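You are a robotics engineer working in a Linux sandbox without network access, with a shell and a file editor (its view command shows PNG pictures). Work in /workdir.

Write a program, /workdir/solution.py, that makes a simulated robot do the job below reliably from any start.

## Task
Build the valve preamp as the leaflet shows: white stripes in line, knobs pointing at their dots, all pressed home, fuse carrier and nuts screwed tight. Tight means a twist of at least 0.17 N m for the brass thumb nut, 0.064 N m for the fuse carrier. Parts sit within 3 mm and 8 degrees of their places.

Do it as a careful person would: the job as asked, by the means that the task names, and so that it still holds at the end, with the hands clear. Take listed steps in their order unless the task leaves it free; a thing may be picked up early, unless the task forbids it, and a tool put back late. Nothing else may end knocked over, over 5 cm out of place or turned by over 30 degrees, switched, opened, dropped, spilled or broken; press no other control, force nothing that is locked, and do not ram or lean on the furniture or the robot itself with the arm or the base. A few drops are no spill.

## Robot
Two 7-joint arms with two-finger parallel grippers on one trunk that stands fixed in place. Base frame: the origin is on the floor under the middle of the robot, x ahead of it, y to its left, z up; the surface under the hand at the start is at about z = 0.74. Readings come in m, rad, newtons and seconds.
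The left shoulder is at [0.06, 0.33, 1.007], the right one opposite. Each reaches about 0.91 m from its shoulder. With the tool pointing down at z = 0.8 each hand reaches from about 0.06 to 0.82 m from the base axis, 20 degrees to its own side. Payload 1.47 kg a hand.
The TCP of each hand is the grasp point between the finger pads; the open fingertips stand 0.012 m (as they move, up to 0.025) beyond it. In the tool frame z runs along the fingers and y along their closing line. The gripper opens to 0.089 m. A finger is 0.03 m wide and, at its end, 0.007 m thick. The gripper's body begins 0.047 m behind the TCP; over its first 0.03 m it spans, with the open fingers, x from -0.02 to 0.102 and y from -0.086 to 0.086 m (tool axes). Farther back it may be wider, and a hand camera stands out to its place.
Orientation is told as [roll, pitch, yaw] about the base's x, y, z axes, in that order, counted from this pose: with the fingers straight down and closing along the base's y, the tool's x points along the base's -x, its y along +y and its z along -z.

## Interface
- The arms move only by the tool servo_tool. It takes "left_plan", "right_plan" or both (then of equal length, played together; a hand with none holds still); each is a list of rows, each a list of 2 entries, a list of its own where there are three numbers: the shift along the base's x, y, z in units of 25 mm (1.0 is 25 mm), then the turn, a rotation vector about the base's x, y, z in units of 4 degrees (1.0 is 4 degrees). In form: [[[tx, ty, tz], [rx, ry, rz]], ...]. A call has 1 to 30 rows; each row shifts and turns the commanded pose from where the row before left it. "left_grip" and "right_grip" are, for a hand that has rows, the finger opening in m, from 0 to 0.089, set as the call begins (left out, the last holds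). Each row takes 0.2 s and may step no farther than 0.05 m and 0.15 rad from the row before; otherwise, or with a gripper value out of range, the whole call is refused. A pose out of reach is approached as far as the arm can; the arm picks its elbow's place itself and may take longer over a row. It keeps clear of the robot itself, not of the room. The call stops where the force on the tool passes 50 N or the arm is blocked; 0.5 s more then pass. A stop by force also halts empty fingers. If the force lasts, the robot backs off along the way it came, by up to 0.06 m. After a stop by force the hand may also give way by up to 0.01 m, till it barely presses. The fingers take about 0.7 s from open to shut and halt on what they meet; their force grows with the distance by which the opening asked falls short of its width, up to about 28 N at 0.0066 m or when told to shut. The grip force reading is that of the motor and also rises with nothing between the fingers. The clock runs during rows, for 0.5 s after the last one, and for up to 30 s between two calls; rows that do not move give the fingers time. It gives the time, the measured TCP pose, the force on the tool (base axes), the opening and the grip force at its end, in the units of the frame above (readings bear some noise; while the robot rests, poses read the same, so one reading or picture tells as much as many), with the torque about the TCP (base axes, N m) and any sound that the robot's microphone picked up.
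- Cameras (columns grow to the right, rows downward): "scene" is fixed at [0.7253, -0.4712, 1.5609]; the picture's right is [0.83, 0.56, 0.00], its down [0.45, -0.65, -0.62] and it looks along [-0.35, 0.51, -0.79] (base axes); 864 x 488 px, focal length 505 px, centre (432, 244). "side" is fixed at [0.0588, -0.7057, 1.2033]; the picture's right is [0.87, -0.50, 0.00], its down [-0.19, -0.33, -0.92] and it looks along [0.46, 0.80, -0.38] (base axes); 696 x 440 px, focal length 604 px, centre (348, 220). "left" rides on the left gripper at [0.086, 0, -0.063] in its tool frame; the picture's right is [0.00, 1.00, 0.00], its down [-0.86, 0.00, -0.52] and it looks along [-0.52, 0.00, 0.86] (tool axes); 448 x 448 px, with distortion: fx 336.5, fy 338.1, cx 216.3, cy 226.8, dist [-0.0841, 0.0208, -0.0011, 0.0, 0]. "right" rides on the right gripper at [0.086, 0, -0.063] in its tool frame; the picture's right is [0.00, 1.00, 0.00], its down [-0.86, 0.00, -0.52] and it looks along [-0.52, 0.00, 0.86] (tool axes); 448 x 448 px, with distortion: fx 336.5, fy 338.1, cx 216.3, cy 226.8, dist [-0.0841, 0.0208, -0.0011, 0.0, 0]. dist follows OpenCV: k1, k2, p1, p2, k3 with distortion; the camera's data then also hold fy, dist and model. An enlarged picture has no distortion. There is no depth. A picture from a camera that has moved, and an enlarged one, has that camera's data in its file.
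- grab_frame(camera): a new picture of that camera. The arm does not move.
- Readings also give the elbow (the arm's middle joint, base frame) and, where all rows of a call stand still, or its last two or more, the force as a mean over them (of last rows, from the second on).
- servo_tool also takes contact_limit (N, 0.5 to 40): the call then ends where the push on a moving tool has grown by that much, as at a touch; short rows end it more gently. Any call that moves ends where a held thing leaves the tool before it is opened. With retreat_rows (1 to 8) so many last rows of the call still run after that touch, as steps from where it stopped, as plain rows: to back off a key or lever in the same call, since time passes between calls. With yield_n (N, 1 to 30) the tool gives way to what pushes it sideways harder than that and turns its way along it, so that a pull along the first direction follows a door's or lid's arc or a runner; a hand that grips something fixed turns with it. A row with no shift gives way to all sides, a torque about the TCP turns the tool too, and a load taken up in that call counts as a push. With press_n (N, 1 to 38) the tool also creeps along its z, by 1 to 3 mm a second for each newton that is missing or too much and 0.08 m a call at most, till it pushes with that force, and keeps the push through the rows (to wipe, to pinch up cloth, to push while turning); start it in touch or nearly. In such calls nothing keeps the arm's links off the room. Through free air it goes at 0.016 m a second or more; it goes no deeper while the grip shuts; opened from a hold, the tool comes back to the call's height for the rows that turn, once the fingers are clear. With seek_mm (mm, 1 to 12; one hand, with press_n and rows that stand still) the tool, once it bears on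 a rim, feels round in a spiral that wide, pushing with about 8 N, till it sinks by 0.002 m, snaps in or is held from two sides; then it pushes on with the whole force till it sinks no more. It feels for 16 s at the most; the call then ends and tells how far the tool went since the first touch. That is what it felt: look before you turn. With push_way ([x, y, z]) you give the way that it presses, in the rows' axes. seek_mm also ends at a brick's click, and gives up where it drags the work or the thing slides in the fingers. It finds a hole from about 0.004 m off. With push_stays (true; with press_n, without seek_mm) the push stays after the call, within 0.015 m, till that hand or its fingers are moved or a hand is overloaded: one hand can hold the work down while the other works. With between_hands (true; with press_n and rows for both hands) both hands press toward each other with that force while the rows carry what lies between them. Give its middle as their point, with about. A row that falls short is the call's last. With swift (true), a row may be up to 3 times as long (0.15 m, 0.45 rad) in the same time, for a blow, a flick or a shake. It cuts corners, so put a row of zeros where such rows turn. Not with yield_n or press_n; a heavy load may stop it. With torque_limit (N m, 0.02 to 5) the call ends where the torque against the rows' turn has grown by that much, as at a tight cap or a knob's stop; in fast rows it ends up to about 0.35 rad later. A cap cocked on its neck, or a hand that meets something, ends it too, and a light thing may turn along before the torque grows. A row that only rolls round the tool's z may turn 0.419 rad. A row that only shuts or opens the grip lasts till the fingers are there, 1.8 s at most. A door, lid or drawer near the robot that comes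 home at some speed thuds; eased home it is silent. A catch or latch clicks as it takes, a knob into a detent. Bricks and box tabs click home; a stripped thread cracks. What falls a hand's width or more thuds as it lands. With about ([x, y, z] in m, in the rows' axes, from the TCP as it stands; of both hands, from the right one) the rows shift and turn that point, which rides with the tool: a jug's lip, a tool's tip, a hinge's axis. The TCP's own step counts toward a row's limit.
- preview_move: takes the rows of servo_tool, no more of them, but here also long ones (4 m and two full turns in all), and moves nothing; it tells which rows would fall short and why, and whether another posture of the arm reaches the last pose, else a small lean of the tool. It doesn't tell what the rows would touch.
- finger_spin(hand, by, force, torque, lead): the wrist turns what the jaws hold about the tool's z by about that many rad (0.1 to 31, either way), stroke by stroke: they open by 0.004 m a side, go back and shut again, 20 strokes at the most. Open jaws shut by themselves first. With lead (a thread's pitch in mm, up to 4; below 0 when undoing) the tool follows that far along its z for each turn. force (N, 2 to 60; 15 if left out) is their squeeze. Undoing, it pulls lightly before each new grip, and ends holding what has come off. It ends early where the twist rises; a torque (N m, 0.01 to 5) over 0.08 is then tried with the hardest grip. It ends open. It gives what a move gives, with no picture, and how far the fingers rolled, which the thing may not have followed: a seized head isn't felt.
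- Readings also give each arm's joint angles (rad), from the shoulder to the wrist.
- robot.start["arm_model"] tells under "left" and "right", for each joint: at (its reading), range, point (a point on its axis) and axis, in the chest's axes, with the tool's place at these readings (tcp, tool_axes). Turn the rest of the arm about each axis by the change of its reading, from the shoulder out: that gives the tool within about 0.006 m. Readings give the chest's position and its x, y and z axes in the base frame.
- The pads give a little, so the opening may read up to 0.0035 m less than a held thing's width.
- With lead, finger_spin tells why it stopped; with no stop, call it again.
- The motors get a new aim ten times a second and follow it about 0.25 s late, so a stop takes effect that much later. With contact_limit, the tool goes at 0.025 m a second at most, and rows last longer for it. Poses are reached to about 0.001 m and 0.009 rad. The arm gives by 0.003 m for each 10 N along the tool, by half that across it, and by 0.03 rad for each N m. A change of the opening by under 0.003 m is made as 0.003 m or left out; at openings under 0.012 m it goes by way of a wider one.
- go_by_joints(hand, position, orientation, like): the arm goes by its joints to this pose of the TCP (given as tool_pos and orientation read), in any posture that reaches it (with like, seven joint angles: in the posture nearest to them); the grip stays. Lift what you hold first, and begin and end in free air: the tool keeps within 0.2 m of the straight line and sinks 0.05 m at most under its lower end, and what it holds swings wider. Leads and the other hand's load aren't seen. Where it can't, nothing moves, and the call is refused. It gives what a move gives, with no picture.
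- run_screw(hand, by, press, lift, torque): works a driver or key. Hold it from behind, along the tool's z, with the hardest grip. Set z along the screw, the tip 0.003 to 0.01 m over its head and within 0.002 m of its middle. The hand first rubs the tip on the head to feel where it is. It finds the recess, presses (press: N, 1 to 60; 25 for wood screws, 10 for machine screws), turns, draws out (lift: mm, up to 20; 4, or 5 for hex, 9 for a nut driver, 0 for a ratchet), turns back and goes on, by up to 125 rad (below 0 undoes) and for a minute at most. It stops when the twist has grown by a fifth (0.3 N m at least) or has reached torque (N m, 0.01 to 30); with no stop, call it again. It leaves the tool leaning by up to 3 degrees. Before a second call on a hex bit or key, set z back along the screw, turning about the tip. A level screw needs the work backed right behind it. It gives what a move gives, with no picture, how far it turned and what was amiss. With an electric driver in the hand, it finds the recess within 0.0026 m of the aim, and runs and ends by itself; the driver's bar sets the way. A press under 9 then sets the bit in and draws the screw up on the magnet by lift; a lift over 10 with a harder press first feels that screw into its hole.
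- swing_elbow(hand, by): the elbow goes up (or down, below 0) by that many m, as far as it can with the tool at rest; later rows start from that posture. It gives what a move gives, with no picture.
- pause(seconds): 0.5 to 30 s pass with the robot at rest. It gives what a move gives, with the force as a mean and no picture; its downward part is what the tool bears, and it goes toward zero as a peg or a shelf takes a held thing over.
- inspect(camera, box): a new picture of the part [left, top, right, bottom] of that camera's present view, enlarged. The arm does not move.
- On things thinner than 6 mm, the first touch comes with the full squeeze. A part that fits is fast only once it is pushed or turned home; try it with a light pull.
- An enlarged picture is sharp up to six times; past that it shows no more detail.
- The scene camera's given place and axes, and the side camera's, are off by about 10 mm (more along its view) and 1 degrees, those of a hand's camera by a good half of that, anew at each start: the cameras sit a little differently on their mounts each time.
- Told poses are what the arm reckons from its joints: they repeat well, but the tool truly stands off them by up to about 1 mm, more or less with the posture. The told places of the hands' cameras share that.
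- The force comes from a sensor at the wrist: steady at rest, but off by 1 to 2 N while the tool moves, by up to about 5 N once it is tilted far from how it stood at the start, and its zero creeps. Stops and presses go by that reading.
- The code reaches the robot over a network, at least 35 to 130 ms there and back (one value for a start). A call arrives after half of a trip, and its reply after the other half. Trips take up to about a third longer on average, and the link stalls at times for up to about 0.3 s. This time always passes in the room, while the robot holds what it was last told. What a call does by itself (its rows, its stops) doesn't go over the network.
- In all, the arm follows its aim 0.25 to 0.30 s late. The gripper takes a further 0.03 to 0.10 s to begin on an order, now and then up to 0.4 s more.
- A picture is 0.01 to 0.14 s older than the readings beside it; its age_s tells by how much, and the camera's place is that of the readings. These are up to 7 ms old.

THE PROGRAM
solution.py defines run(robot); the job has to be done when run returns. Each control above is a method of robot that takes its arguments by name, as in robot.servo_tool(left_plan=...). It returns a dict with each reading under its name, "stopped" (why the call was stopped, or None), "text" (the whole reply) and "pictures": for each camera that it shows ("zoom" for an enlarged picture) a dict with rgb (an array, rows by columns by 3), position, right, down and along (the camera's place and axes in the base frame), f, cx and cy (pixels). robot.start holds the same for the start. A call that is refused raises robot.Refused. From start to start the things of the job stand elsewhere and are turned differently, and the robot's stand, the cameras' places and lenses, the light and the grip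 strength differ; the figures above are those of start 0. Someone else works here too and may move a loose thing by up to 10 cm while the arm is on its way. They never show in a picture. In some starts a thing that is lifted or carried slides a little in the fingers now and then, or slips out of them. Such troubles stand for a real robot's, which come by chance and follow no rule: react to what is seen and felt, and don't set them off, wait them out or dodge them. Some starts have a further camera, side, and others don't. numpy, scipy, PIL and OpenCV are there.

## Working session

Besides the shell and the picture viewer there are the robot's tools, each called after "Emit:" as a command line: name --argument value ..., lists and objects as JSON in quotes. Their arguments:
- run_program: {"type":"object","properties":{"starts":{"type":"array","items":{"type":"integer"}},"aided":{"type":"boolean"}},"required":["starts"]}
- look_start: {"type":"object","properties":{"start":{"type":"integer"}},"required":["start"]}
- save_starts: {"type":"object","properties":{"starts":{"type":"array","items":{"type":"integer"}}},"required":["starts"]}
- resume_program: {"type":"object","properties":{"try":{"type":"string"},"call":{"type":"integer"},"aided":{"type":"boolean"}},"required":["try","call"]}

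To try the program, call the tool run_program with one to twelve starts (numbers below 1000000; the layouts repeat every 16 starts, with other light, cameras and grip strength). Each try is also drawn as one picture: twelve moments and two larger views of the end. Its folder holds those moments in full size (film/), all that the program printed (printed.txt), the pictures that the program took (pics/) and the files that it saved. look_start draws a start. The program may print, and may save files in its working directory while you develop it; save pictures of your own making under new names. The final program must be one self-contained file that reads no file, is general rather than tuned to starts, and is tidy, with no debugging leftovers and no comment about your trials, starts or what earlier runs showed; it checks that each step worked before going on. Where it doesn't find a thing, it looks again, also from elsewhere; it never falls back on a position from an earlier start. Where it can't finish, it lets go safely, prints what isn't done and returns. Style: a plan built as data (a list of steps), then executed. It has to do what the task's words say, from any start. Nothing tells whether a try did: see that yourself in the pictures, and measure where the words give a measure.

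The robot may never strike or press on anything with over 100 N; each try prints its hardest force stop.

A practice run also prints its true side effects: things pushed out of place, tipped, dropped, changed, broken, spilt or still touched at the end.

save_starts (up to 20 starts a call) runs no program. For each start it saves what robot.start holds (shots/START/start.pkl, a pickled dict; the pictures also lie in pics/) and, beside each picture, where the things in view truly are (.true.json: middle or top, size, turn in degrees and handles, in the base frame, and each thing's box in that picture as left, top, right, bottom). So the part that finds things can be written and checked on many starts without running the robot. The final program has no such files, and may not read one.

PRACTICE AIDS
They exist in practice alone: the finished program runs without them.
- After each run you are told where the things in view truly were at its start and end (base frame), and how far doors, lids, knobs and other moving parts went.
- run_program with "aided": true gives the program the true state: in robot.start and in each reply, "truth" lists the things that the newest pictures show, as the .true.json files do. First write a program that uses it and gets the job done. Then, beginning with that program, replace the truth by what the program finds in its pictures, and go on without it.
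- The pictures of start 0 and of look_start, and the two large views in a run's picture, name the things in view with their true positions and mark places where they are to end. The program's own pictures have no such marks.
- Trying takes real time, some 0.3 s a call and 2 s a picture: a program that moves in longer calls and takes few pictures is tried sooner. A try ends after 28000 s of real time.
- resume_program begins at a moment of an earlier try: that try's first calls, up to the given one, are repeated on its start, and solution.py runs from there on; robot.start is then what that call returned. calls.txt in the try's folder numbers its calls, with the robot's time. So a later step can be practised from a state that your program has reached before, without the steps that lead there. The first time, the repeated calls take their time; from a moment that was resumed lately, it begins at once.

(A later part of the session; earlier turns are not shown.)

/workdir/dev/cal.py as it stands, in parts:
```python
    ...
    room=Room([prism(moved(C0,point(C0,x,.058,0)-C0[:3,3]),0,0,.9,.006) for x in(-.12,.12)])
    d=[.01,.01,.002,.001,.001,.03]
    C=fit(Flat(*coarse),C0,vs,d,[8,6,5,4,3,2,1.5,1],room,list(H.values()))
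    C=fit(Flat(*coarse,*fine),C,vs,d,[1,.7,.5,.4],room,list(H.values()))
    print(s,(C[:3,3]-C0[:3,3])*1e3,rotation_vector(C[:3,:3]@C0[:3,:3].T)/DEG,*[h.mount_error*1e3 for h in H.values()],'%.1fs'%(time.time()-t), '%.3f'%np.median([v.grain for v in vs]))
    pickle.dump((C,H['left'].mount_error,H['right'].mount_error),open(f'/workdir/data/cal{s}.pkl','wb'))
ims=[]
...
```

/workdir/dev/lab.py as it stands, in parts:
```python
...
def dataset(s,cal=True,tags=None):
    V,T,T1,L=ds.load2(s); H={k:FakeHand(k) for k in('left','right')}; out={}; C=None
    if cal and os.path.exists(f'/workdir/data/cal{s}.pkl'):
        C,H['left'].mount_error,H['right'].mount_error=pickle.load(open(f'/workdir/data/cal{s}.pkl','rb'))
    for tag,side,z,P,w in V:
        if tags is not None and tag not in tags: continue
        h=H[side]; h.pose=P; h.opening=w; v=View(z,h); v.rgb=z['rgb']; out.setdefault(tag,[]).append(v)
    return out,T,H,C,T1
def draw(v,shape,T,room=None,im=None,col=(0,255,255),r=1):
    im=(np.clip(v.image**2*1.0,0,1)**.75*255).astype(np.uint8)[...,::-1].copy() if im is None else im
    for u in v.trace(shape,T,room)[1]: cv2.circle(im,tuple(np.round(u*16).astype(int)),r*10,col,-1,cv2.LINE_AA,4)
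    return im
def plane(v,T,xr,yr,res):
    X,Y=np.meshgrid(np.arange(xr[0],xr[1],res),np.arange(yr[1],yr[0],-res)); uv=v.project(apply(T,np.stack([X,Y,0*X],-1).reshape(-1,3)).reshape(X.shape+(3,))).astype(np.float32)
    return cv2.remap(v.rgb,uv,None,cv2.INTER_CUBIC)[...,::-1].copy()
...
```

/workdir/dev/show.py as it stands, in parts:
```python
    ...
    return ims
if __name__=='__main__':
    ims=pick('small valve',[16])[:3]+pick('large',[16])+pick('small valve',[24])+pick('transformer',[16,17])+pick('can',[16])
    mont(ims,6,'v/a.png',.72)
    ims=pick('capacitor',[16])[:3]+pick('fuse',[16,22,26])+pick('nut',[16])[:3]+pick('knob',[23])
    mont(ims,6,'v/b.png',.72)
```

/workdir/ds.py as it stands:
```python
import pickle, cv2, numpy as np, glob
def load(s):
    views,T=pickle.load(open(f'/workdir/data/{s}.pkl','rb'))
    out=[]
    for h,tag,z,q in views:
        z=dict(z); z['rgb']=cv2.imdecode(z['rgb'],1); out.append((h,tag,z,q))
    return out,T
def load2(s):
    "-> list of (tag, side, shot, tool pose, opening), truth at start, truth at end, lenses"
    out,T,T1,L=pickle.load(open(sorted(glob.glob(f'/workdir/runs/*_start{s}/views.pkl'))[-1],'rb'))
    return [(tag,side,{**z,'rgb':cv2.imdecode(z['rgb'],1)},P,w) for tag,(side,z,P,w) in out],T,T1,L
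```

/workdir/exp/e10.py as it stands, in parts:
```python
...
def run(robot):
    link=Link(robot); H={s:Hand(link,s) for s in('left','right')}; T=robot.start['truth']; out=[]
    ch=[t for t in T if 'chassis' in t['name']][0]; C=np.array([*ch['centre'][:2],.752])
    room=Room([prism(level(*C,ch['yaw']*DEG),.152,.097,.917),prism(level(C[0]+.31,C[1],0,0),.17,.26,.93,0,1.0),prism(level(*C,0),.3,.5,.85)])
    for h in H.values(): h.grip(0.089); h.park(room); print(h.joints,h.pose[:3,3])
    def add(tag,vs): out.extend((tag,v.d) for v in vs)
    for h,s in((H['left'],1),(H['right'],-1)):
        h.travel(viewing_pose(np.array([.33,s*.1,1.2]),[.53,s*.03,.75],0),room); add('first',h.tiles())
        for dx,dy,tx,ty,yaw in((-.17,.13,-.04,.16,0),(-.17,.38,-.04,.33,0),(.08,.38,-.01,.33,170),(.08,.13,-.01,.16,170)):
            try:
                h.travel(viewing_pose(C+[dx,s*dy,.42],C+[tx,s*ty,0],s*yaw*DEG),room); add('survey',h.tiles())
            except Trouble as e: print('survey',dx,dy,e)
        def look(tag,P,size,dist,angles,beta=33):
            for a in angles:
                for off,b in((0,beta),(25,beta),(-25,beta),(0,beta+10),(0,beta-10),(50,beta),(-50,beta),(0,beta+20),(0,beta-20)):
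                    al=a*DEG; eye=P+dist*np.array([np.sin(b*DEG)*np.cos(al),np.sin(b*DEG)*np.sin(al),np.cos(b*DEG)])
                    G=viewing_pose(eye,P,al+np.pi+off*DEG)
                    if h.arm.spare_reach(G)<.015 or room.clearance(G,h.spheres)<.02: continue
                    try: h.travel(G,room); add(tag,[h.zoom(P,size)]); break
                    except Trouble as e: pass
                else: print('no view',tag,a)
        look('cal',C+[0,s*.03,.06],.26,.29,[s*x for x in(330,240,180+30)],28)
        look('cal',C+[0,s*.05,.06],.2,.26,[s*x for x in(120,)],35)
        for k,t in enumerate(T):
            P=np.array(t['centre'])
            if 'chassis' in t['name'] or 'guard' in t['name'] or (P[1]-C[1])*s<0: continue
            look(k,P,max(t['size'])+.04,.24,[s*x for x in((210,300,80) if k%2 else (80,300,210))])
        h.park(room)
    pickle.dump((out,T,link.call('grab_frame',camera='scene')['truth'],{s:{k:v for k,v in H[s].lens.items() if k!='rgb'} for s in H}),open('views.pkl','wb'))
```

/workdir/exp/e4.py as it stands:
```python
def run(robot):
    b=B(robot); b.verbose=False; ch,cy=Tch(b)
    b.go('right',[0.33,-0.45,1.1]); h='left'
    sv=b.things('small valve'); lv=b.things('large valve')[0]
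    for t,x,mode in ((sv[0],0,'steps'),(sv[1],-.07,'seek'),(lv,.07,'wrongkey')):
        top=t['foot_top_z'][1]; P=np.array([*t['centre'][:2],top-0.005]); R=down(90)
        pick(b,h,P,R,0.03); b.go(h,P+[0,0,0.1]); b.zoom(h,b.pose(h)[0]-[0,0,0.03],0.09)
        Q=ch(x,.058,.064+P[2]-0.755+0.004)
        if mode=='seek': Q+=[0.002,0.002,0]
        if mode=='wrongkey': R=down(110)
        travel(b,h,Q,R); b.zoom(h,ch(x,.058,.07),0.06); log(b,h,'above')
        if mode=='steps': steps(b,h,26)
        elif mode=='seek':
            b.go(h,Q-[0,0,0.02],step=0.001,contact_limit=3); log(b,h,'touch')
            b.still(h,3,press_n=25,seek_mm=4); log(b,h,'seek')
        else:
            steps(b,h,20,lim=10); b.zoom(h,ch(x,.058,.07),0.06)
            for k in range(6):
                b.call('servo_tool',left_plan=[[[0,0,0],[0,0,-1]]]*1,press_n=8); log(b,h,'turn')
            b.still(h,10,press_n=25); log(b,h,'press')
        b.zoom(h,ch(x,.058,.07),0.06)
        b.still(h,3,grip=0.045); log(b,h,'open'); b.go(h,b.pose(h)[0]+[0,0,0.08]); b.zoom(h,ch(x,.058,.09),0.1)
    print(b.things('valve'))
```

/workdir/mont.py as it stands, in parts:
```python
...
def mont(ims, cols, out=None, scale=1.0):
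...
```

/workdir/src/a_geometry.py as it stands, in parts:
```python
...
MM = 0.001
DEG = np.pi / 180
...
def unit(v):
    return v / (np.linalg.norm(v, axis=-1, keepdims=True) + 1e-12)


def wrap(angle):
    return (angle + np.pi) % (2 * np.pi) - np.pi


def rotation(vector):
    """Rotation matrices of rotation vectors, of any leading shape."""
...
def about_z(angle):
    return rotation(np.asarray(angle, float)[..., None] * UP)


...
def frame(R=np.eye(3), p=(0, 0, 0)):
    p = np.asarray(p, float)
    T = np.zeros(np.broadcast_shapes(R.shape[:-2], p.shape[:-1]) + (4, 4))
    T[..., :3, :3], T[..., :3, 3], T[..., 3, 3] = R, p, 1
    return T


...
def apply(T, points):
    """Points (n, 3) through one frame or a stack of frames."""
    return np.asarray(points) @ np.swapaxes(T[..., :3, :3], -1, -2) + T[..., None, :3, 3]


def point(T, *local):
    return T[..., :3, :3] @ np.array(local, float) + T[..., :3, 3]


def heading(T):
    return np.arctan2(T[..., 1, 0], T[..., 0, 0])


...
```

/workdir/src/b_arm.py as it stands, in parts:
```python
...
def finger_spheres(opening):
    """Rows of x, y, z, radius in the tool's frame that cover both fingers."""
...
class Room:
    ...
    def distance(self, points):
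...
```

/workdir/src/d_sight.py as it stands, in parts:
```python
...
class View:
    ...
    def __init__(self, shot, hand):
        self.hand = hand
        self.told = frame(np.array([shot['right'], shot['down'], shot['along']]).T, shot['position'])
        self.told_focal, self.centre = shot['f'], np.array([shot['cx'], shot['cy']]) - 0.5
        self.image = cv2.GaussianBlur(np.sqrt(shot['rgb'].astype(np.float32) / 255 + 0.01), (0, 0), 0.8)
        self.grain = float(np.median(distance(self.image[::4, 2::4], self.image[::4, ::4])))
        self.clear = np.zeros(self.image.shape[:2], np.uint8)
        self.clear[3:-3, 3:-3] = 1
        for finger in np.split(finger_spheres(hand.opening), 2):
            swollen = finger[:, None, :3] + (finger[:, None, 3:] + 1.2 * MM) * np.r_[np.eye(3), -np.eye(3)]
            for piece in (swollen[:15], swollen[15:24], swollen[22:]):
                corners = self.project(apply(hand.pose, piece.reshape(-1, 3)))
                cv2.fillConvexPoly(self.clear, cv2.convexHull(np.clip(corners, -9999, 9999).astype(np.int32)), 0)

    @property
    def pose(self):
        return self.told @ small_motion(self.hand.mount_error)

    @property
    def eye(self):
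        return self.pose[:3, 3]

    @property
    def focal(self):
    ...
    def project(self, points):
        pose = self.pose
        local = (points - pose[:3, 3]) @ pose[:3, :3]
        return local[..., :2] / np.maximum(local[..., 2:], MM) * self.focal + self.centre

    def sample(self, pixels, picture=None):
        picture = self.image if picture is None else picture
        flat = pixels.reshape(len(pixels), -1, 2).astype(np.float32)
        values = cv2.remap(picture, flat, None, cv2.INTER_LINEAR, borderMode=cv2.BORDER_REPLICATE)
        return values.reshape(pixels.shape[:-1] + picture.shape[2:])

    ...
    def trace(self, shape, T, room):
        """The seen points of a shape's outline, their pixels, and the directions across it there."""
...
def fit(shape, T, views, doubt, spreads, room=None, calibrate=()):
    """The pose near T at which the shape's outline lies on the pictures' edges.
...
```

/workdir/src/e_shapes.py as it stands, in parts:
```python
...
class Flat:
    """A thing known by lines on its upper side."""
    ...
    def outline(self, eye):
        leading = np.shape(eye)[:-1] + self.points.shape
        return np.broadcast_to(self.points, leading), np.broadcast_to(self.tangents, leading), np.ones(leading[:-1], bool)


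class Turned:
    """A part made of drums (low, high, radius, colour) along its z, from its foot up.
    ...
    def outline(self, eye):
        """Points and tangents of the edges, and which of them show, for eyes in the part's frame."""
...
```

View /workdir/v/a.png

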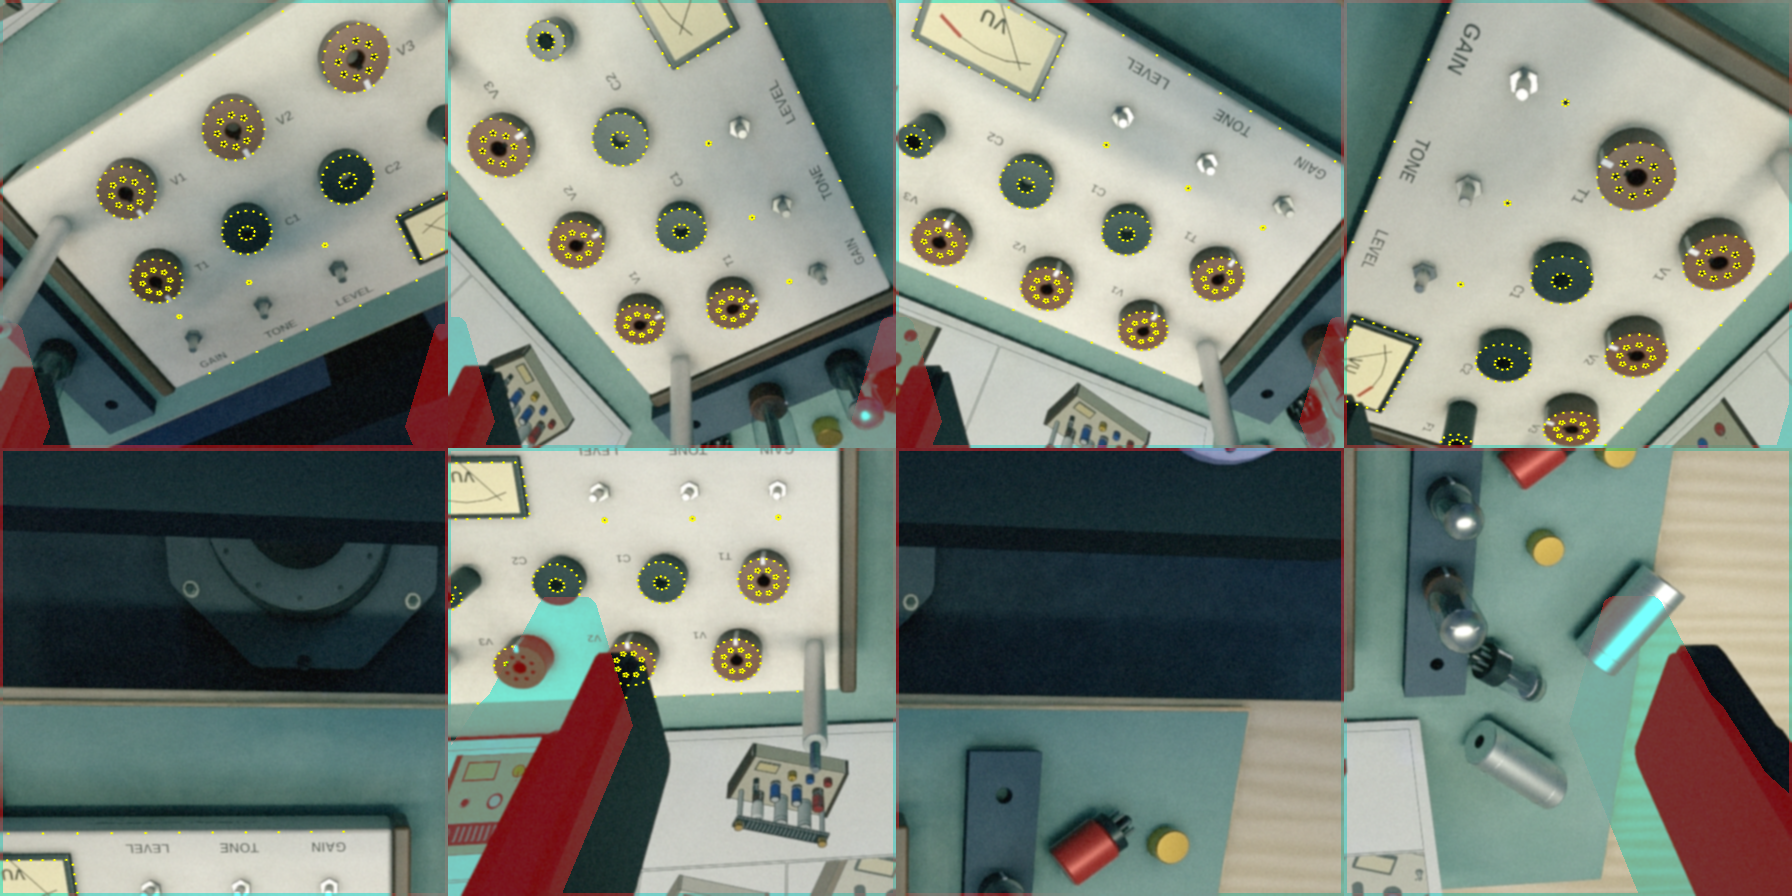

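```bash
cd /workdir; python3 - <<'E'
p='/workdir/src/d_sight.py'; s=open(p).read()
old=s[s.index("        self.clear = np.zeros"):s.index("    @property\n    def pose")]
new='''        self.tool, self.opening = hand.pose, hand.opening
        self.mask_fingers()

    def mask_fingers(self):
        self.clear = np.zeros(self.image.shape[:2], np.uint8)
        self.clear[3:-3, 3:-3] = 1
        for finger in np.split(finger_spheres(self.opening), 2):
            swollen = finger[:, None, :3] + (finger[:, None, 3:] + 1.2 * MM) * np.r_[np.eye(3), -np.eye(3)]
            for piece in (swollen[:15], swollen[15:24], swollen[22:]):
                corners = self.project(apply(self.tool, piece.reshape(-1, 3)))
                cv2.fillConvexPoly(self.clear, cv2.convexHull(np.clip(corners, -9999, 9999).astype(np.int32)), 0)

'''
s=s.replace(old,new)
s+='''

def sharpness(across, along, grain):
    """Near 1 for a clear edge that runs the expected way, from the squared changes across and along it."""
    return across / (across + 5 * along + (0.012 + 1.5 * grain) ** 2)


def edge_match(view, shape, T, room):
    """The sharpness of the picture at each seen point of the shape's outline."""
    points, pixels, across = view.trace(shape, T, room)
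    if not len(points):
        return np.zeros(0)
    slack = np.maximum(0.5 * MM * view.focal / distance(points, view.eye), 1)[:, None]
    line = pixels[:, None] + (slack * np.linspace(-1, 1, 5))[..., None] * across[:, None]
    changes = (distance(view.sample(line + way[:, None]), view.sample(line - way[:, None])) ** 2
               for way in (across, across[:, ::-1] * [-1, 1]))
    return sharpness(*changes, view.grain).max(1)
'''
open(p,'w').write(s)
p='/workdir/dev/cal.py'; s=open(p).read()
s=s.replace("d=[.01,.01,.002,.001,.001,.03]","d=[.01,.01,.0001,.0001,.0001,.03]")
a=s.index("    C=fit(Flat(*coarse),"); b=s.index("    pickle.dump")
s=s[:a]+'''    o=[]
    for h in H.values():
        w=[v for v in vs if v.hand is h]
        C=fit(Flat(*coarse),C0,w,d,[8,6,5,4,3,2,1.5,1],room,[h]); [v.mask_fingers() for v in w]
        C=fit(Flat(*coarse,*fine),C,w,d,[1,.7,.5,.4],room,[h])
        o+=[(C[:2,3]-C0[:2,3])*1e3,'%.2f'%(wrap(heading(C)-heading(C0))/DEG),h.mount_error*1e3,'%.2f'%np.concatenate([edge_match(v,Flat(*coarse,*fine),C,room) for v in w]).mean()]
    print(s,*o)
'''+s[b:s.index("ims=[]")]
open(p,'w').write(s)
E
cd dev; python3 cal.py
cat > prof.py <<'E'
from lab import *
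def drums(*d,rings=(),dome=None):
    r=[(z,x[2]) for x in d for z in x[:2] if x[3]!='glass']
    return Turned(d,r+list(rings),dome)
S={'small valve':drums((0,13,4,'k'),(13,31,15.5,'k'),(31,62,13.9,'glass'),dome=(61,13.5,12)),
 'large valve':drums((0,13,4,'k'),(13,31,16.5,'k'),(31,76,16.4,'glass'),dome=(75,16,14)),
 'transformer':drums((0,13,4,'k'),(13,22,15.5,'k'),(22,58,17,'r')),
 'screening can':drums((0,83,19,'m'),rings=[(83,6)]),
 'fuse':drums((0,21,3.3,'w'),(21,38,9.5,'k')),
 'knob':drums((0,19,12.5,'r')),'nut':drums((0,16,12.5,'y')),'capacitor':drums((0,10,4,'k'),(10,54,14.5,'b'),rings=[(54,11)])}
def locate(shape,t,vs):
    best=None; c=np.array(t['centre'])
    for az in (np.arange(0,360,15) if t['tilt']>5 and t['tilt']<170 else [0]):
        R=about_z(az*DEG)@rotation([0,t['tilt']*DEG,0]); T=frame(R,c-R@shape.middle)
        T=fit(shape,T,vs,[.002]*3+[.1]*3 if t['tilt']>5 else [.002]*3+[.001]*3,[3,2,1.5,1,.6])
        sc=np.concatenate([edge_match(v,shape,T,None) for v in vs]).mean()
        if best is None or sc>best[0]: best=sc,T
    return best
if __name__=='__main__':
  ims=[]
  for s,k in((24,3),(25,3),(16,5),(17,5),(16,10),(16,12),(17,12),(23,13)):
    V,T,H,C,_=dataset(s,tags=[k]); t=T[k]; sh=[v for n,v in S.items() if n in t['name']][0]
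    sc,P=locate(sh,t,V[k]); print(s,t['name'],'%.2f'%sc,(point(P,*sh.middle)-t['centre'])*1e3)
    v=min(V[k],key=lambda v:abs(unit(v.eye-point(P,*sh.middle))@P[:3,2]))
    a=P[:3,2]; e=unit(v.eye-P[:3,3]); y=unit(np.cross(e,a)); F=frame(np.c_[a,y,np.cross(a,y)],P[:3,3])
    im=plane(v,F,(-.005,.09),(-.022,.022),.0001); im=((im/255.)**.6*255).astype(np.uint8)
    for x in range(0,90,5): cv2.line(im,(50+x*10,0),(50+x*10,14 if x%10 else 440),(0,255,255) if x%10 else (120,160,0),1); 
    for y in range(-20,21,5): cv2.line(im,(0,220+y*10),(14 if y%10 else 950,220+y*10),(120,160,0),1)
    cv2.putText(im,'%d  view %.0f'%(s,np.degrees(np.arcsin(e@a))),(700,430),0,.8,(0,255,255),2); ims.append(im)
  mont(ims,2,'/workdir/v/a.png')
E
python3 prof.py
```

```text
16 [-1.8   0.19] -0.34 [ -0.99   2.19   7.82   0.2   -6.9  -13.68   0.71] 0.96 [-1.42 -0.22] -0.45 [  0.5   -1.12   0.86   4.81 -13.07   1.11   0.19] 0.94
17 [1.06 0.76] 0.37 [-0.1   2.52 -0.29  3.17  1.82  1.44 -2.44] 0.96 [0.29 0.48] 0.40 [-2.15 -1.4  -3.77  2.41 -3.28  6.58 -3.01] 0.94
18 [ 2.9  -1.68] -0.15 [-2.12  1.85  0.85 -9.12  1.56  5.91 -1.82] 0.95 [-0.51 -0.8 ] -0.26 [-1.8   0.47  0.98  6.37  2.2   7.36  0.49] 0.95
19 [-1.57 -0.71] -0.43 [-3.3   3.23  5.89 -8.62 -8.51  1.3   2.25] 0.93 [-0.6  -0.54] -0.45 [-1.3   1.8   0.88  0.18 -4.63  2.41 -4.98] 0.94
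20 [ 0.04 -0.94] -0.43 [-7.51  3.56  9.99  1.91 -4.01 -2.33 -0.  ] 0.95 [ 0.15 -0.86] -0.46 [  1.53  -3.09  -5.04   5.26  -6.43 -10.57   4.32] 0.94
21 [-0.73  0.26] 0.55 [ 1.69  1.58  2.27  0.84  9.51 -4.2  -4.14] 0.95 [-0.36  1.55] 0.58 [ 0.89  2.07  0.32 -2.25 -8.15 -1.73  0.72] 0.92
22 [-0.17 -0.23] -0.12 [-1.69  4.26 -5.32  0.28 -1.22 -0.45  3.11] 0.91 [0.22 0.42] -0.20 [ 2.04 -3.76 -4.13 12.38 -6.23 -7.62  8.71] 0.93
23 [-0.52 -1.29] 0.44 [ 7.02  3.61 -8.64  2.22 -1.44 -4.72  2.59] 0.96 [-0.11 -0.32] 0.43 [-1.89  1.81  5.57 -9.45  0.28 -4.56 -0.03] 0.93
24 [ 1.16 -1.64] -0.34 [ 0.4   0.76  0.43  5.06 -8.21 -0.34 -9.51] 0.89 [-0.69 -1.22] -0.38 [ 0.8   5.96  6.63 -2.48 -2.4  -7.39 -0.16] 0.94
25 [ 0.26 -0.42] -0.35 [ 4.92  0.73 -8.87  8.09 -4.13 -3.48 -5.48] 0.96 [-0.41 -0.28] -0.48 [ -0.8    0.43 -12.32  -2.25  10.3   -3.29   1.98] 0.95
26 [-0.22  1.24] -0.12 [ 9.11  1.7  -9.21 -8.22  3.95  5.16 11.11] 0.94 [0.36 0.67] -0.20 [  3.51  -0.72   2.14   2.7   -3.42 -10.69  -0.96] 0.96
27 [-2.27 -0.18] 0.24 [ 5.54  2.01 -9.5   1.35 -7.84 -8.71 -2.61] 0.94 [0.44 0.39] 0.22 [ -1.7    0.29   6.1  -11.99  14.     2.04  -1.15] 0.95
28 [1.19 0.83] 0.44 [-7.86 -5.21  3.01  4.63 -1.28 10.91 -7.46] 0.91 [1.15 0.05] 0.18 [  1.06  -0.21   4.4  -16.55   4.83   7.49   0.51] 0.93
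24 small valve 0.52 [ 1.36 -1.88 -1.34]
25 small valve 0.64 [ 0.68 -0.19 -0.61]
16 red input transformer 0.74 [-1.41  0.06 -0.73]
17 red input transformer 0.74 [ 1.02  0.69 -1.16]
16 screening can 0.80 [-1.8  -0.74 -1.  ]
16 fuse carrier 0.80 [-0.98 -0.18 -0.5 ]
17 fuse carrier 0.80 [ 0.71 -0.14 -0.56]
23 red pointer knob 0.89 [ 0.2  -0.38 -0.73]
```

View /workdir/v/a.png

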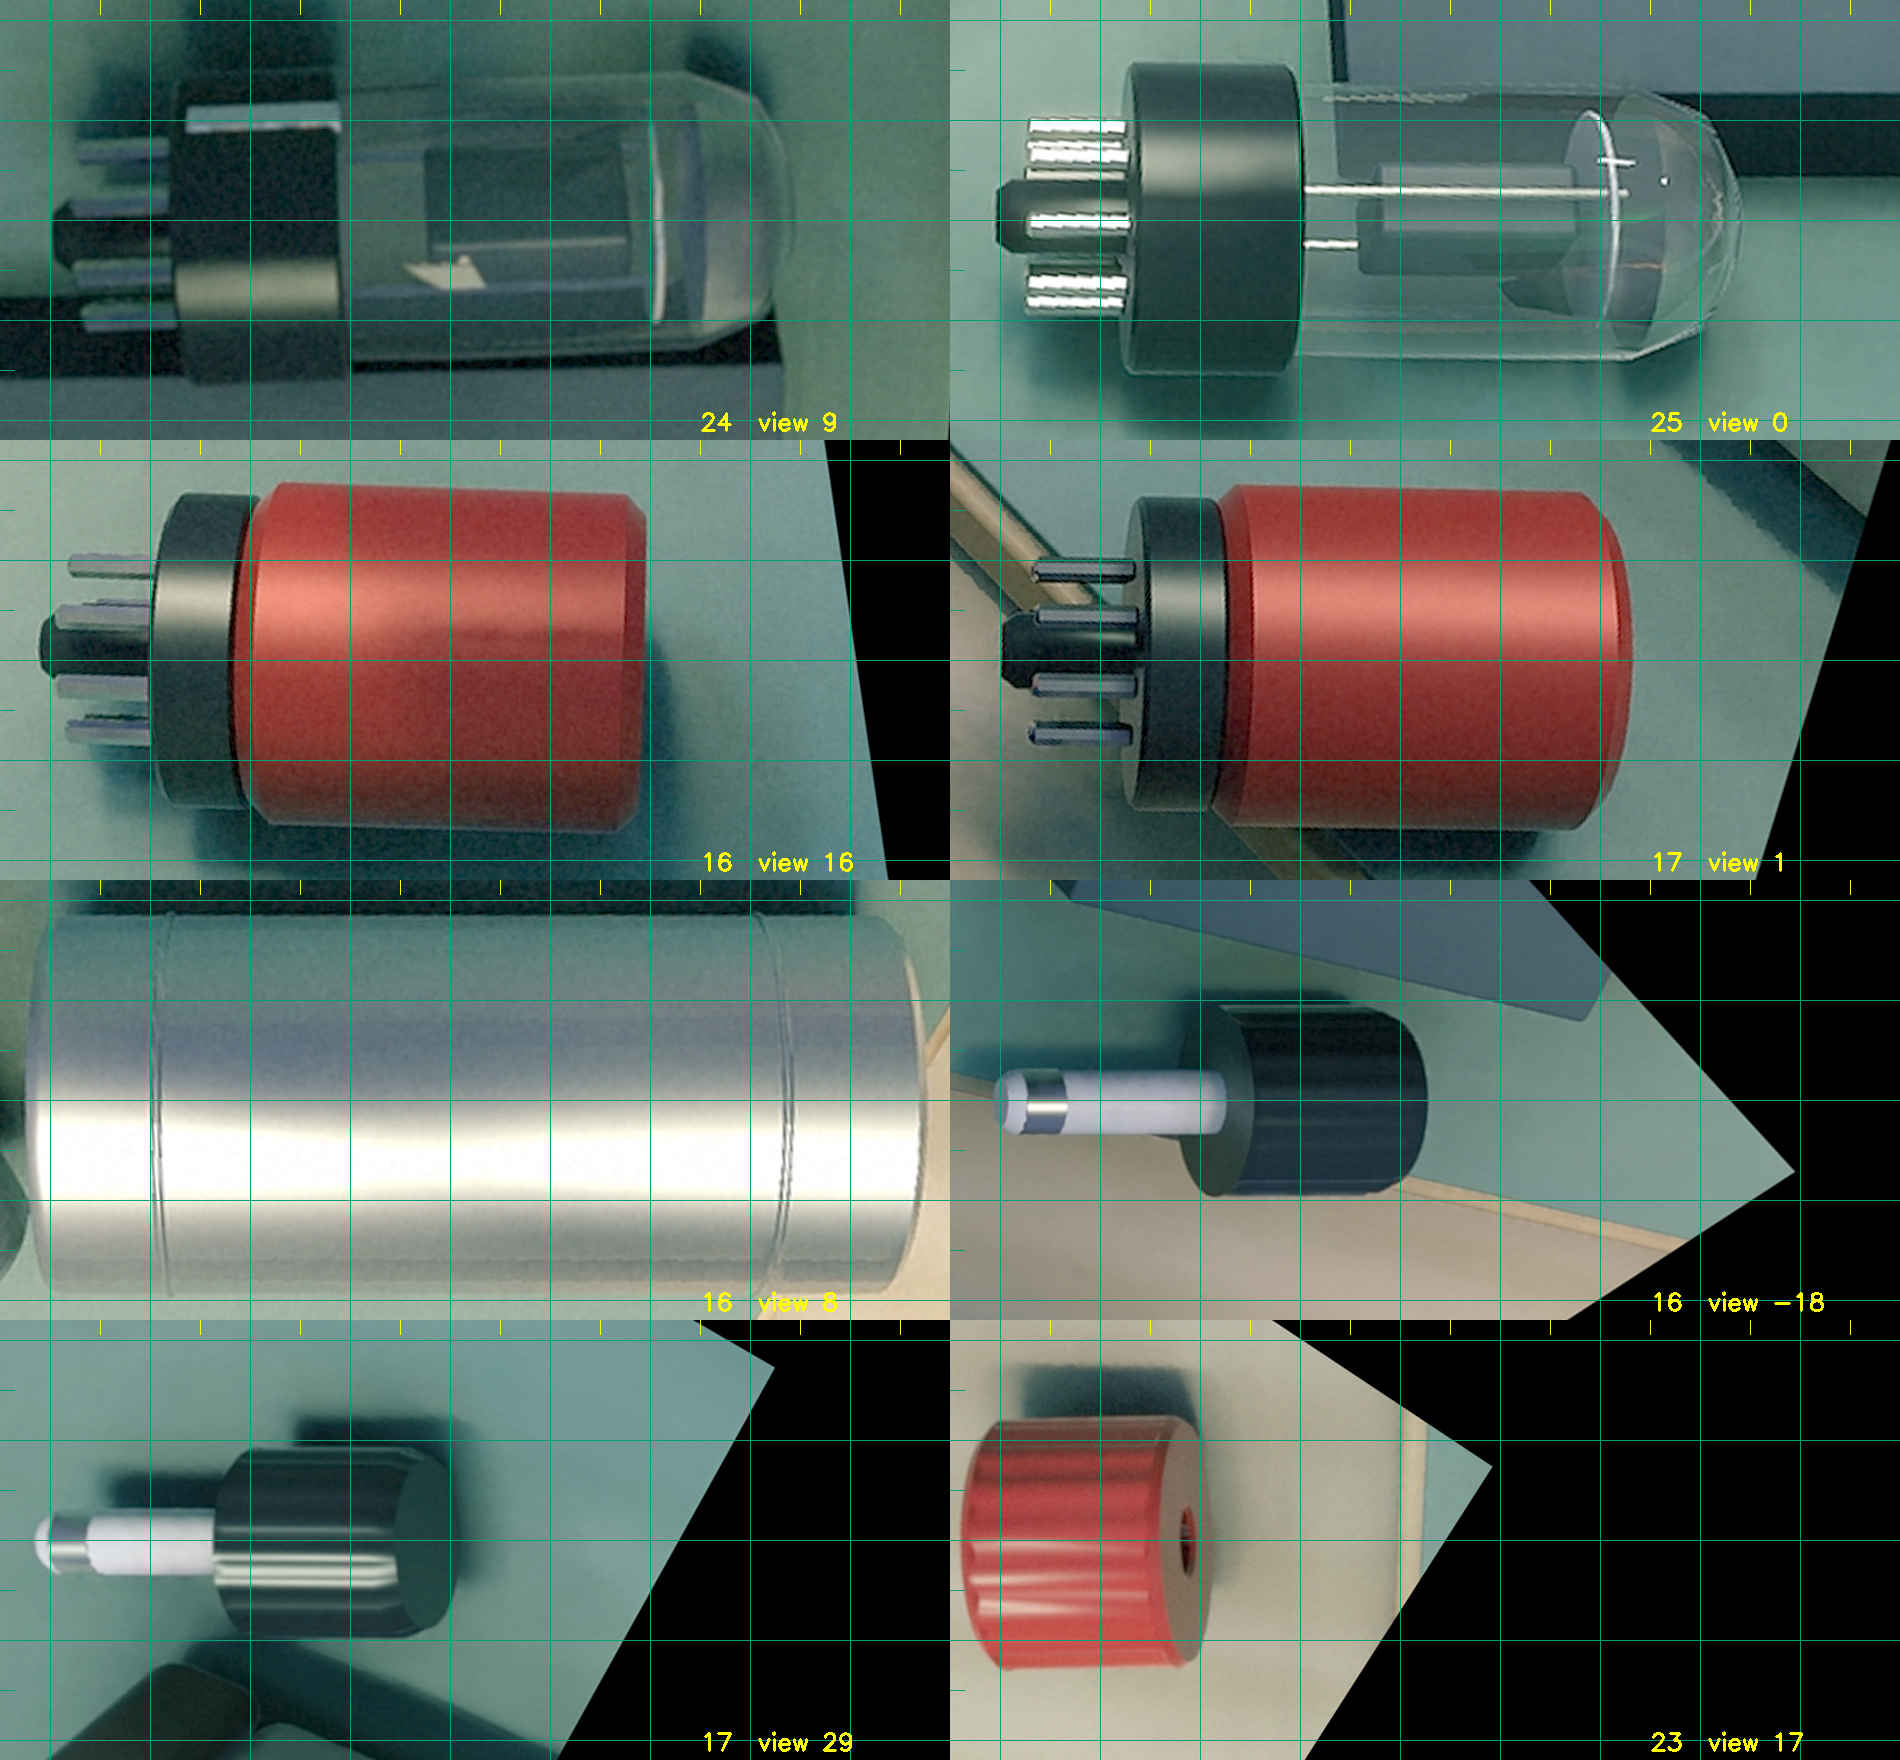

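```bash
cd /workdir; python3 - <<'E'
p='/workdir/src/e_shapes.py'; s=open(p).read()
s+='''

SPIGOT = (0, 13, 3.7, 'dark')
SMALL_VALVE = Turned([SPIGOT, (13, 29, 15.5, 'dark'), (29, 63, 13.7, 'glass')],
                     [(0.5, 3.2), (13.4, 15.3), (28.6, 15.3)], dome=(61.5, 13.6, 11.7))
LARGE_VALVE = Turned([SPIGOT, (13, 29, 16.5, 'dark'), (29, 76, 16.4, 'glass')],
                     [(0.5, 3.2), (13.4, 16.3), (28.6, 16.3)], dome=(75, 16.2, 14))
TRANSFORMER = Turned([SPIGOT, (13, 21, 15.5, 'dark'), (23, 57, 17, 'red'), (57, 59, 15.3, 'red')],
                     [(0.5, 3.2), (13.4, 15.3), (21, 15.4), (23, 17), (57, 17), (59, 15.3)])
CAN = Turned([(0, 83, 19, 'metal')], [(0, 18.9), (12, 19), (71.5, 19), (83, 18.7), (83, 5.5), (0, 17.5)])
CAPACITOR = Turned([(0, 10, 4, 'dark'), (10, 53, 14.5, 'blue'), (53, 54, 11, 'white')], [(10, 14.5), (52, 14.5), (54, 11)])
FUSE = Turned([(0, 21, 3.2, 'white'), (21, 38, 9.5, 'dark')], [(0.3, 2.8), (21, 3.2), (21, 9.4), (37.5, 9.2)])
NUT = Turned([(0, 16, 12.4, 'yellow')], [(0.5, 12.3), (15, 12.4), (16, 11.4), (0, 3.2)])
KNOBS = {colour: Turned([(0, 19, 12.4, colour)], [(0.5, 12.3), (18.3, 12.2), (0, 3.4)]) for colour in ('red', 'blue', 'yellow')}
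'''
open(p,'w').write(s)
E
cd dev; cat > prof2.py <<'E'
from lab import *
from prof import locate
ims=[]
for s,k,sh in((16,2,SMALL_VALVE),(17,4,LARGE_VALVE),(16,6,CAPACITOR),(16,8,NUT),(23,14,KNOBS['blue']),(17,5,TRANSFORMER),(16,7,CAN),(25,3,SMALL_VALVE)):
    V,T,H,C,_=dataset(s,tags=[k]); t=T[k]
    sc,P=locate(sh,t,V[k]); print(s,t['name'],'%.2f'%sc,(point(P,*sh.middle)-t['centre'])*1e3)
    ims+=[draw(v,sh,P,r=2) for v in V[k][:2]]
mont(ims,4,'/workdir/v/a.png')
E
python3 prof2.py
```

```text
16 small valve 0.76 [-1.34  0.53  1.24]
17 large valve 0.71 [0.94 1.62 2.46]
16 blue capacitor 0.93 [-1.67 -0.19  0.09]
16 brass thumb nut 0.91 [-1.31  0.3   0.29]
23 blue pointer knob 0.73 [-0.23 -0.38 -0.04]
17 red input transformer 0.86 [ 1.31  0.37 -0.56]
16 screening can 0.72 [-1.7  -0.98 -0.48]
25 small valve 0.69 [ 0.5  -0.3  -0.84]
```

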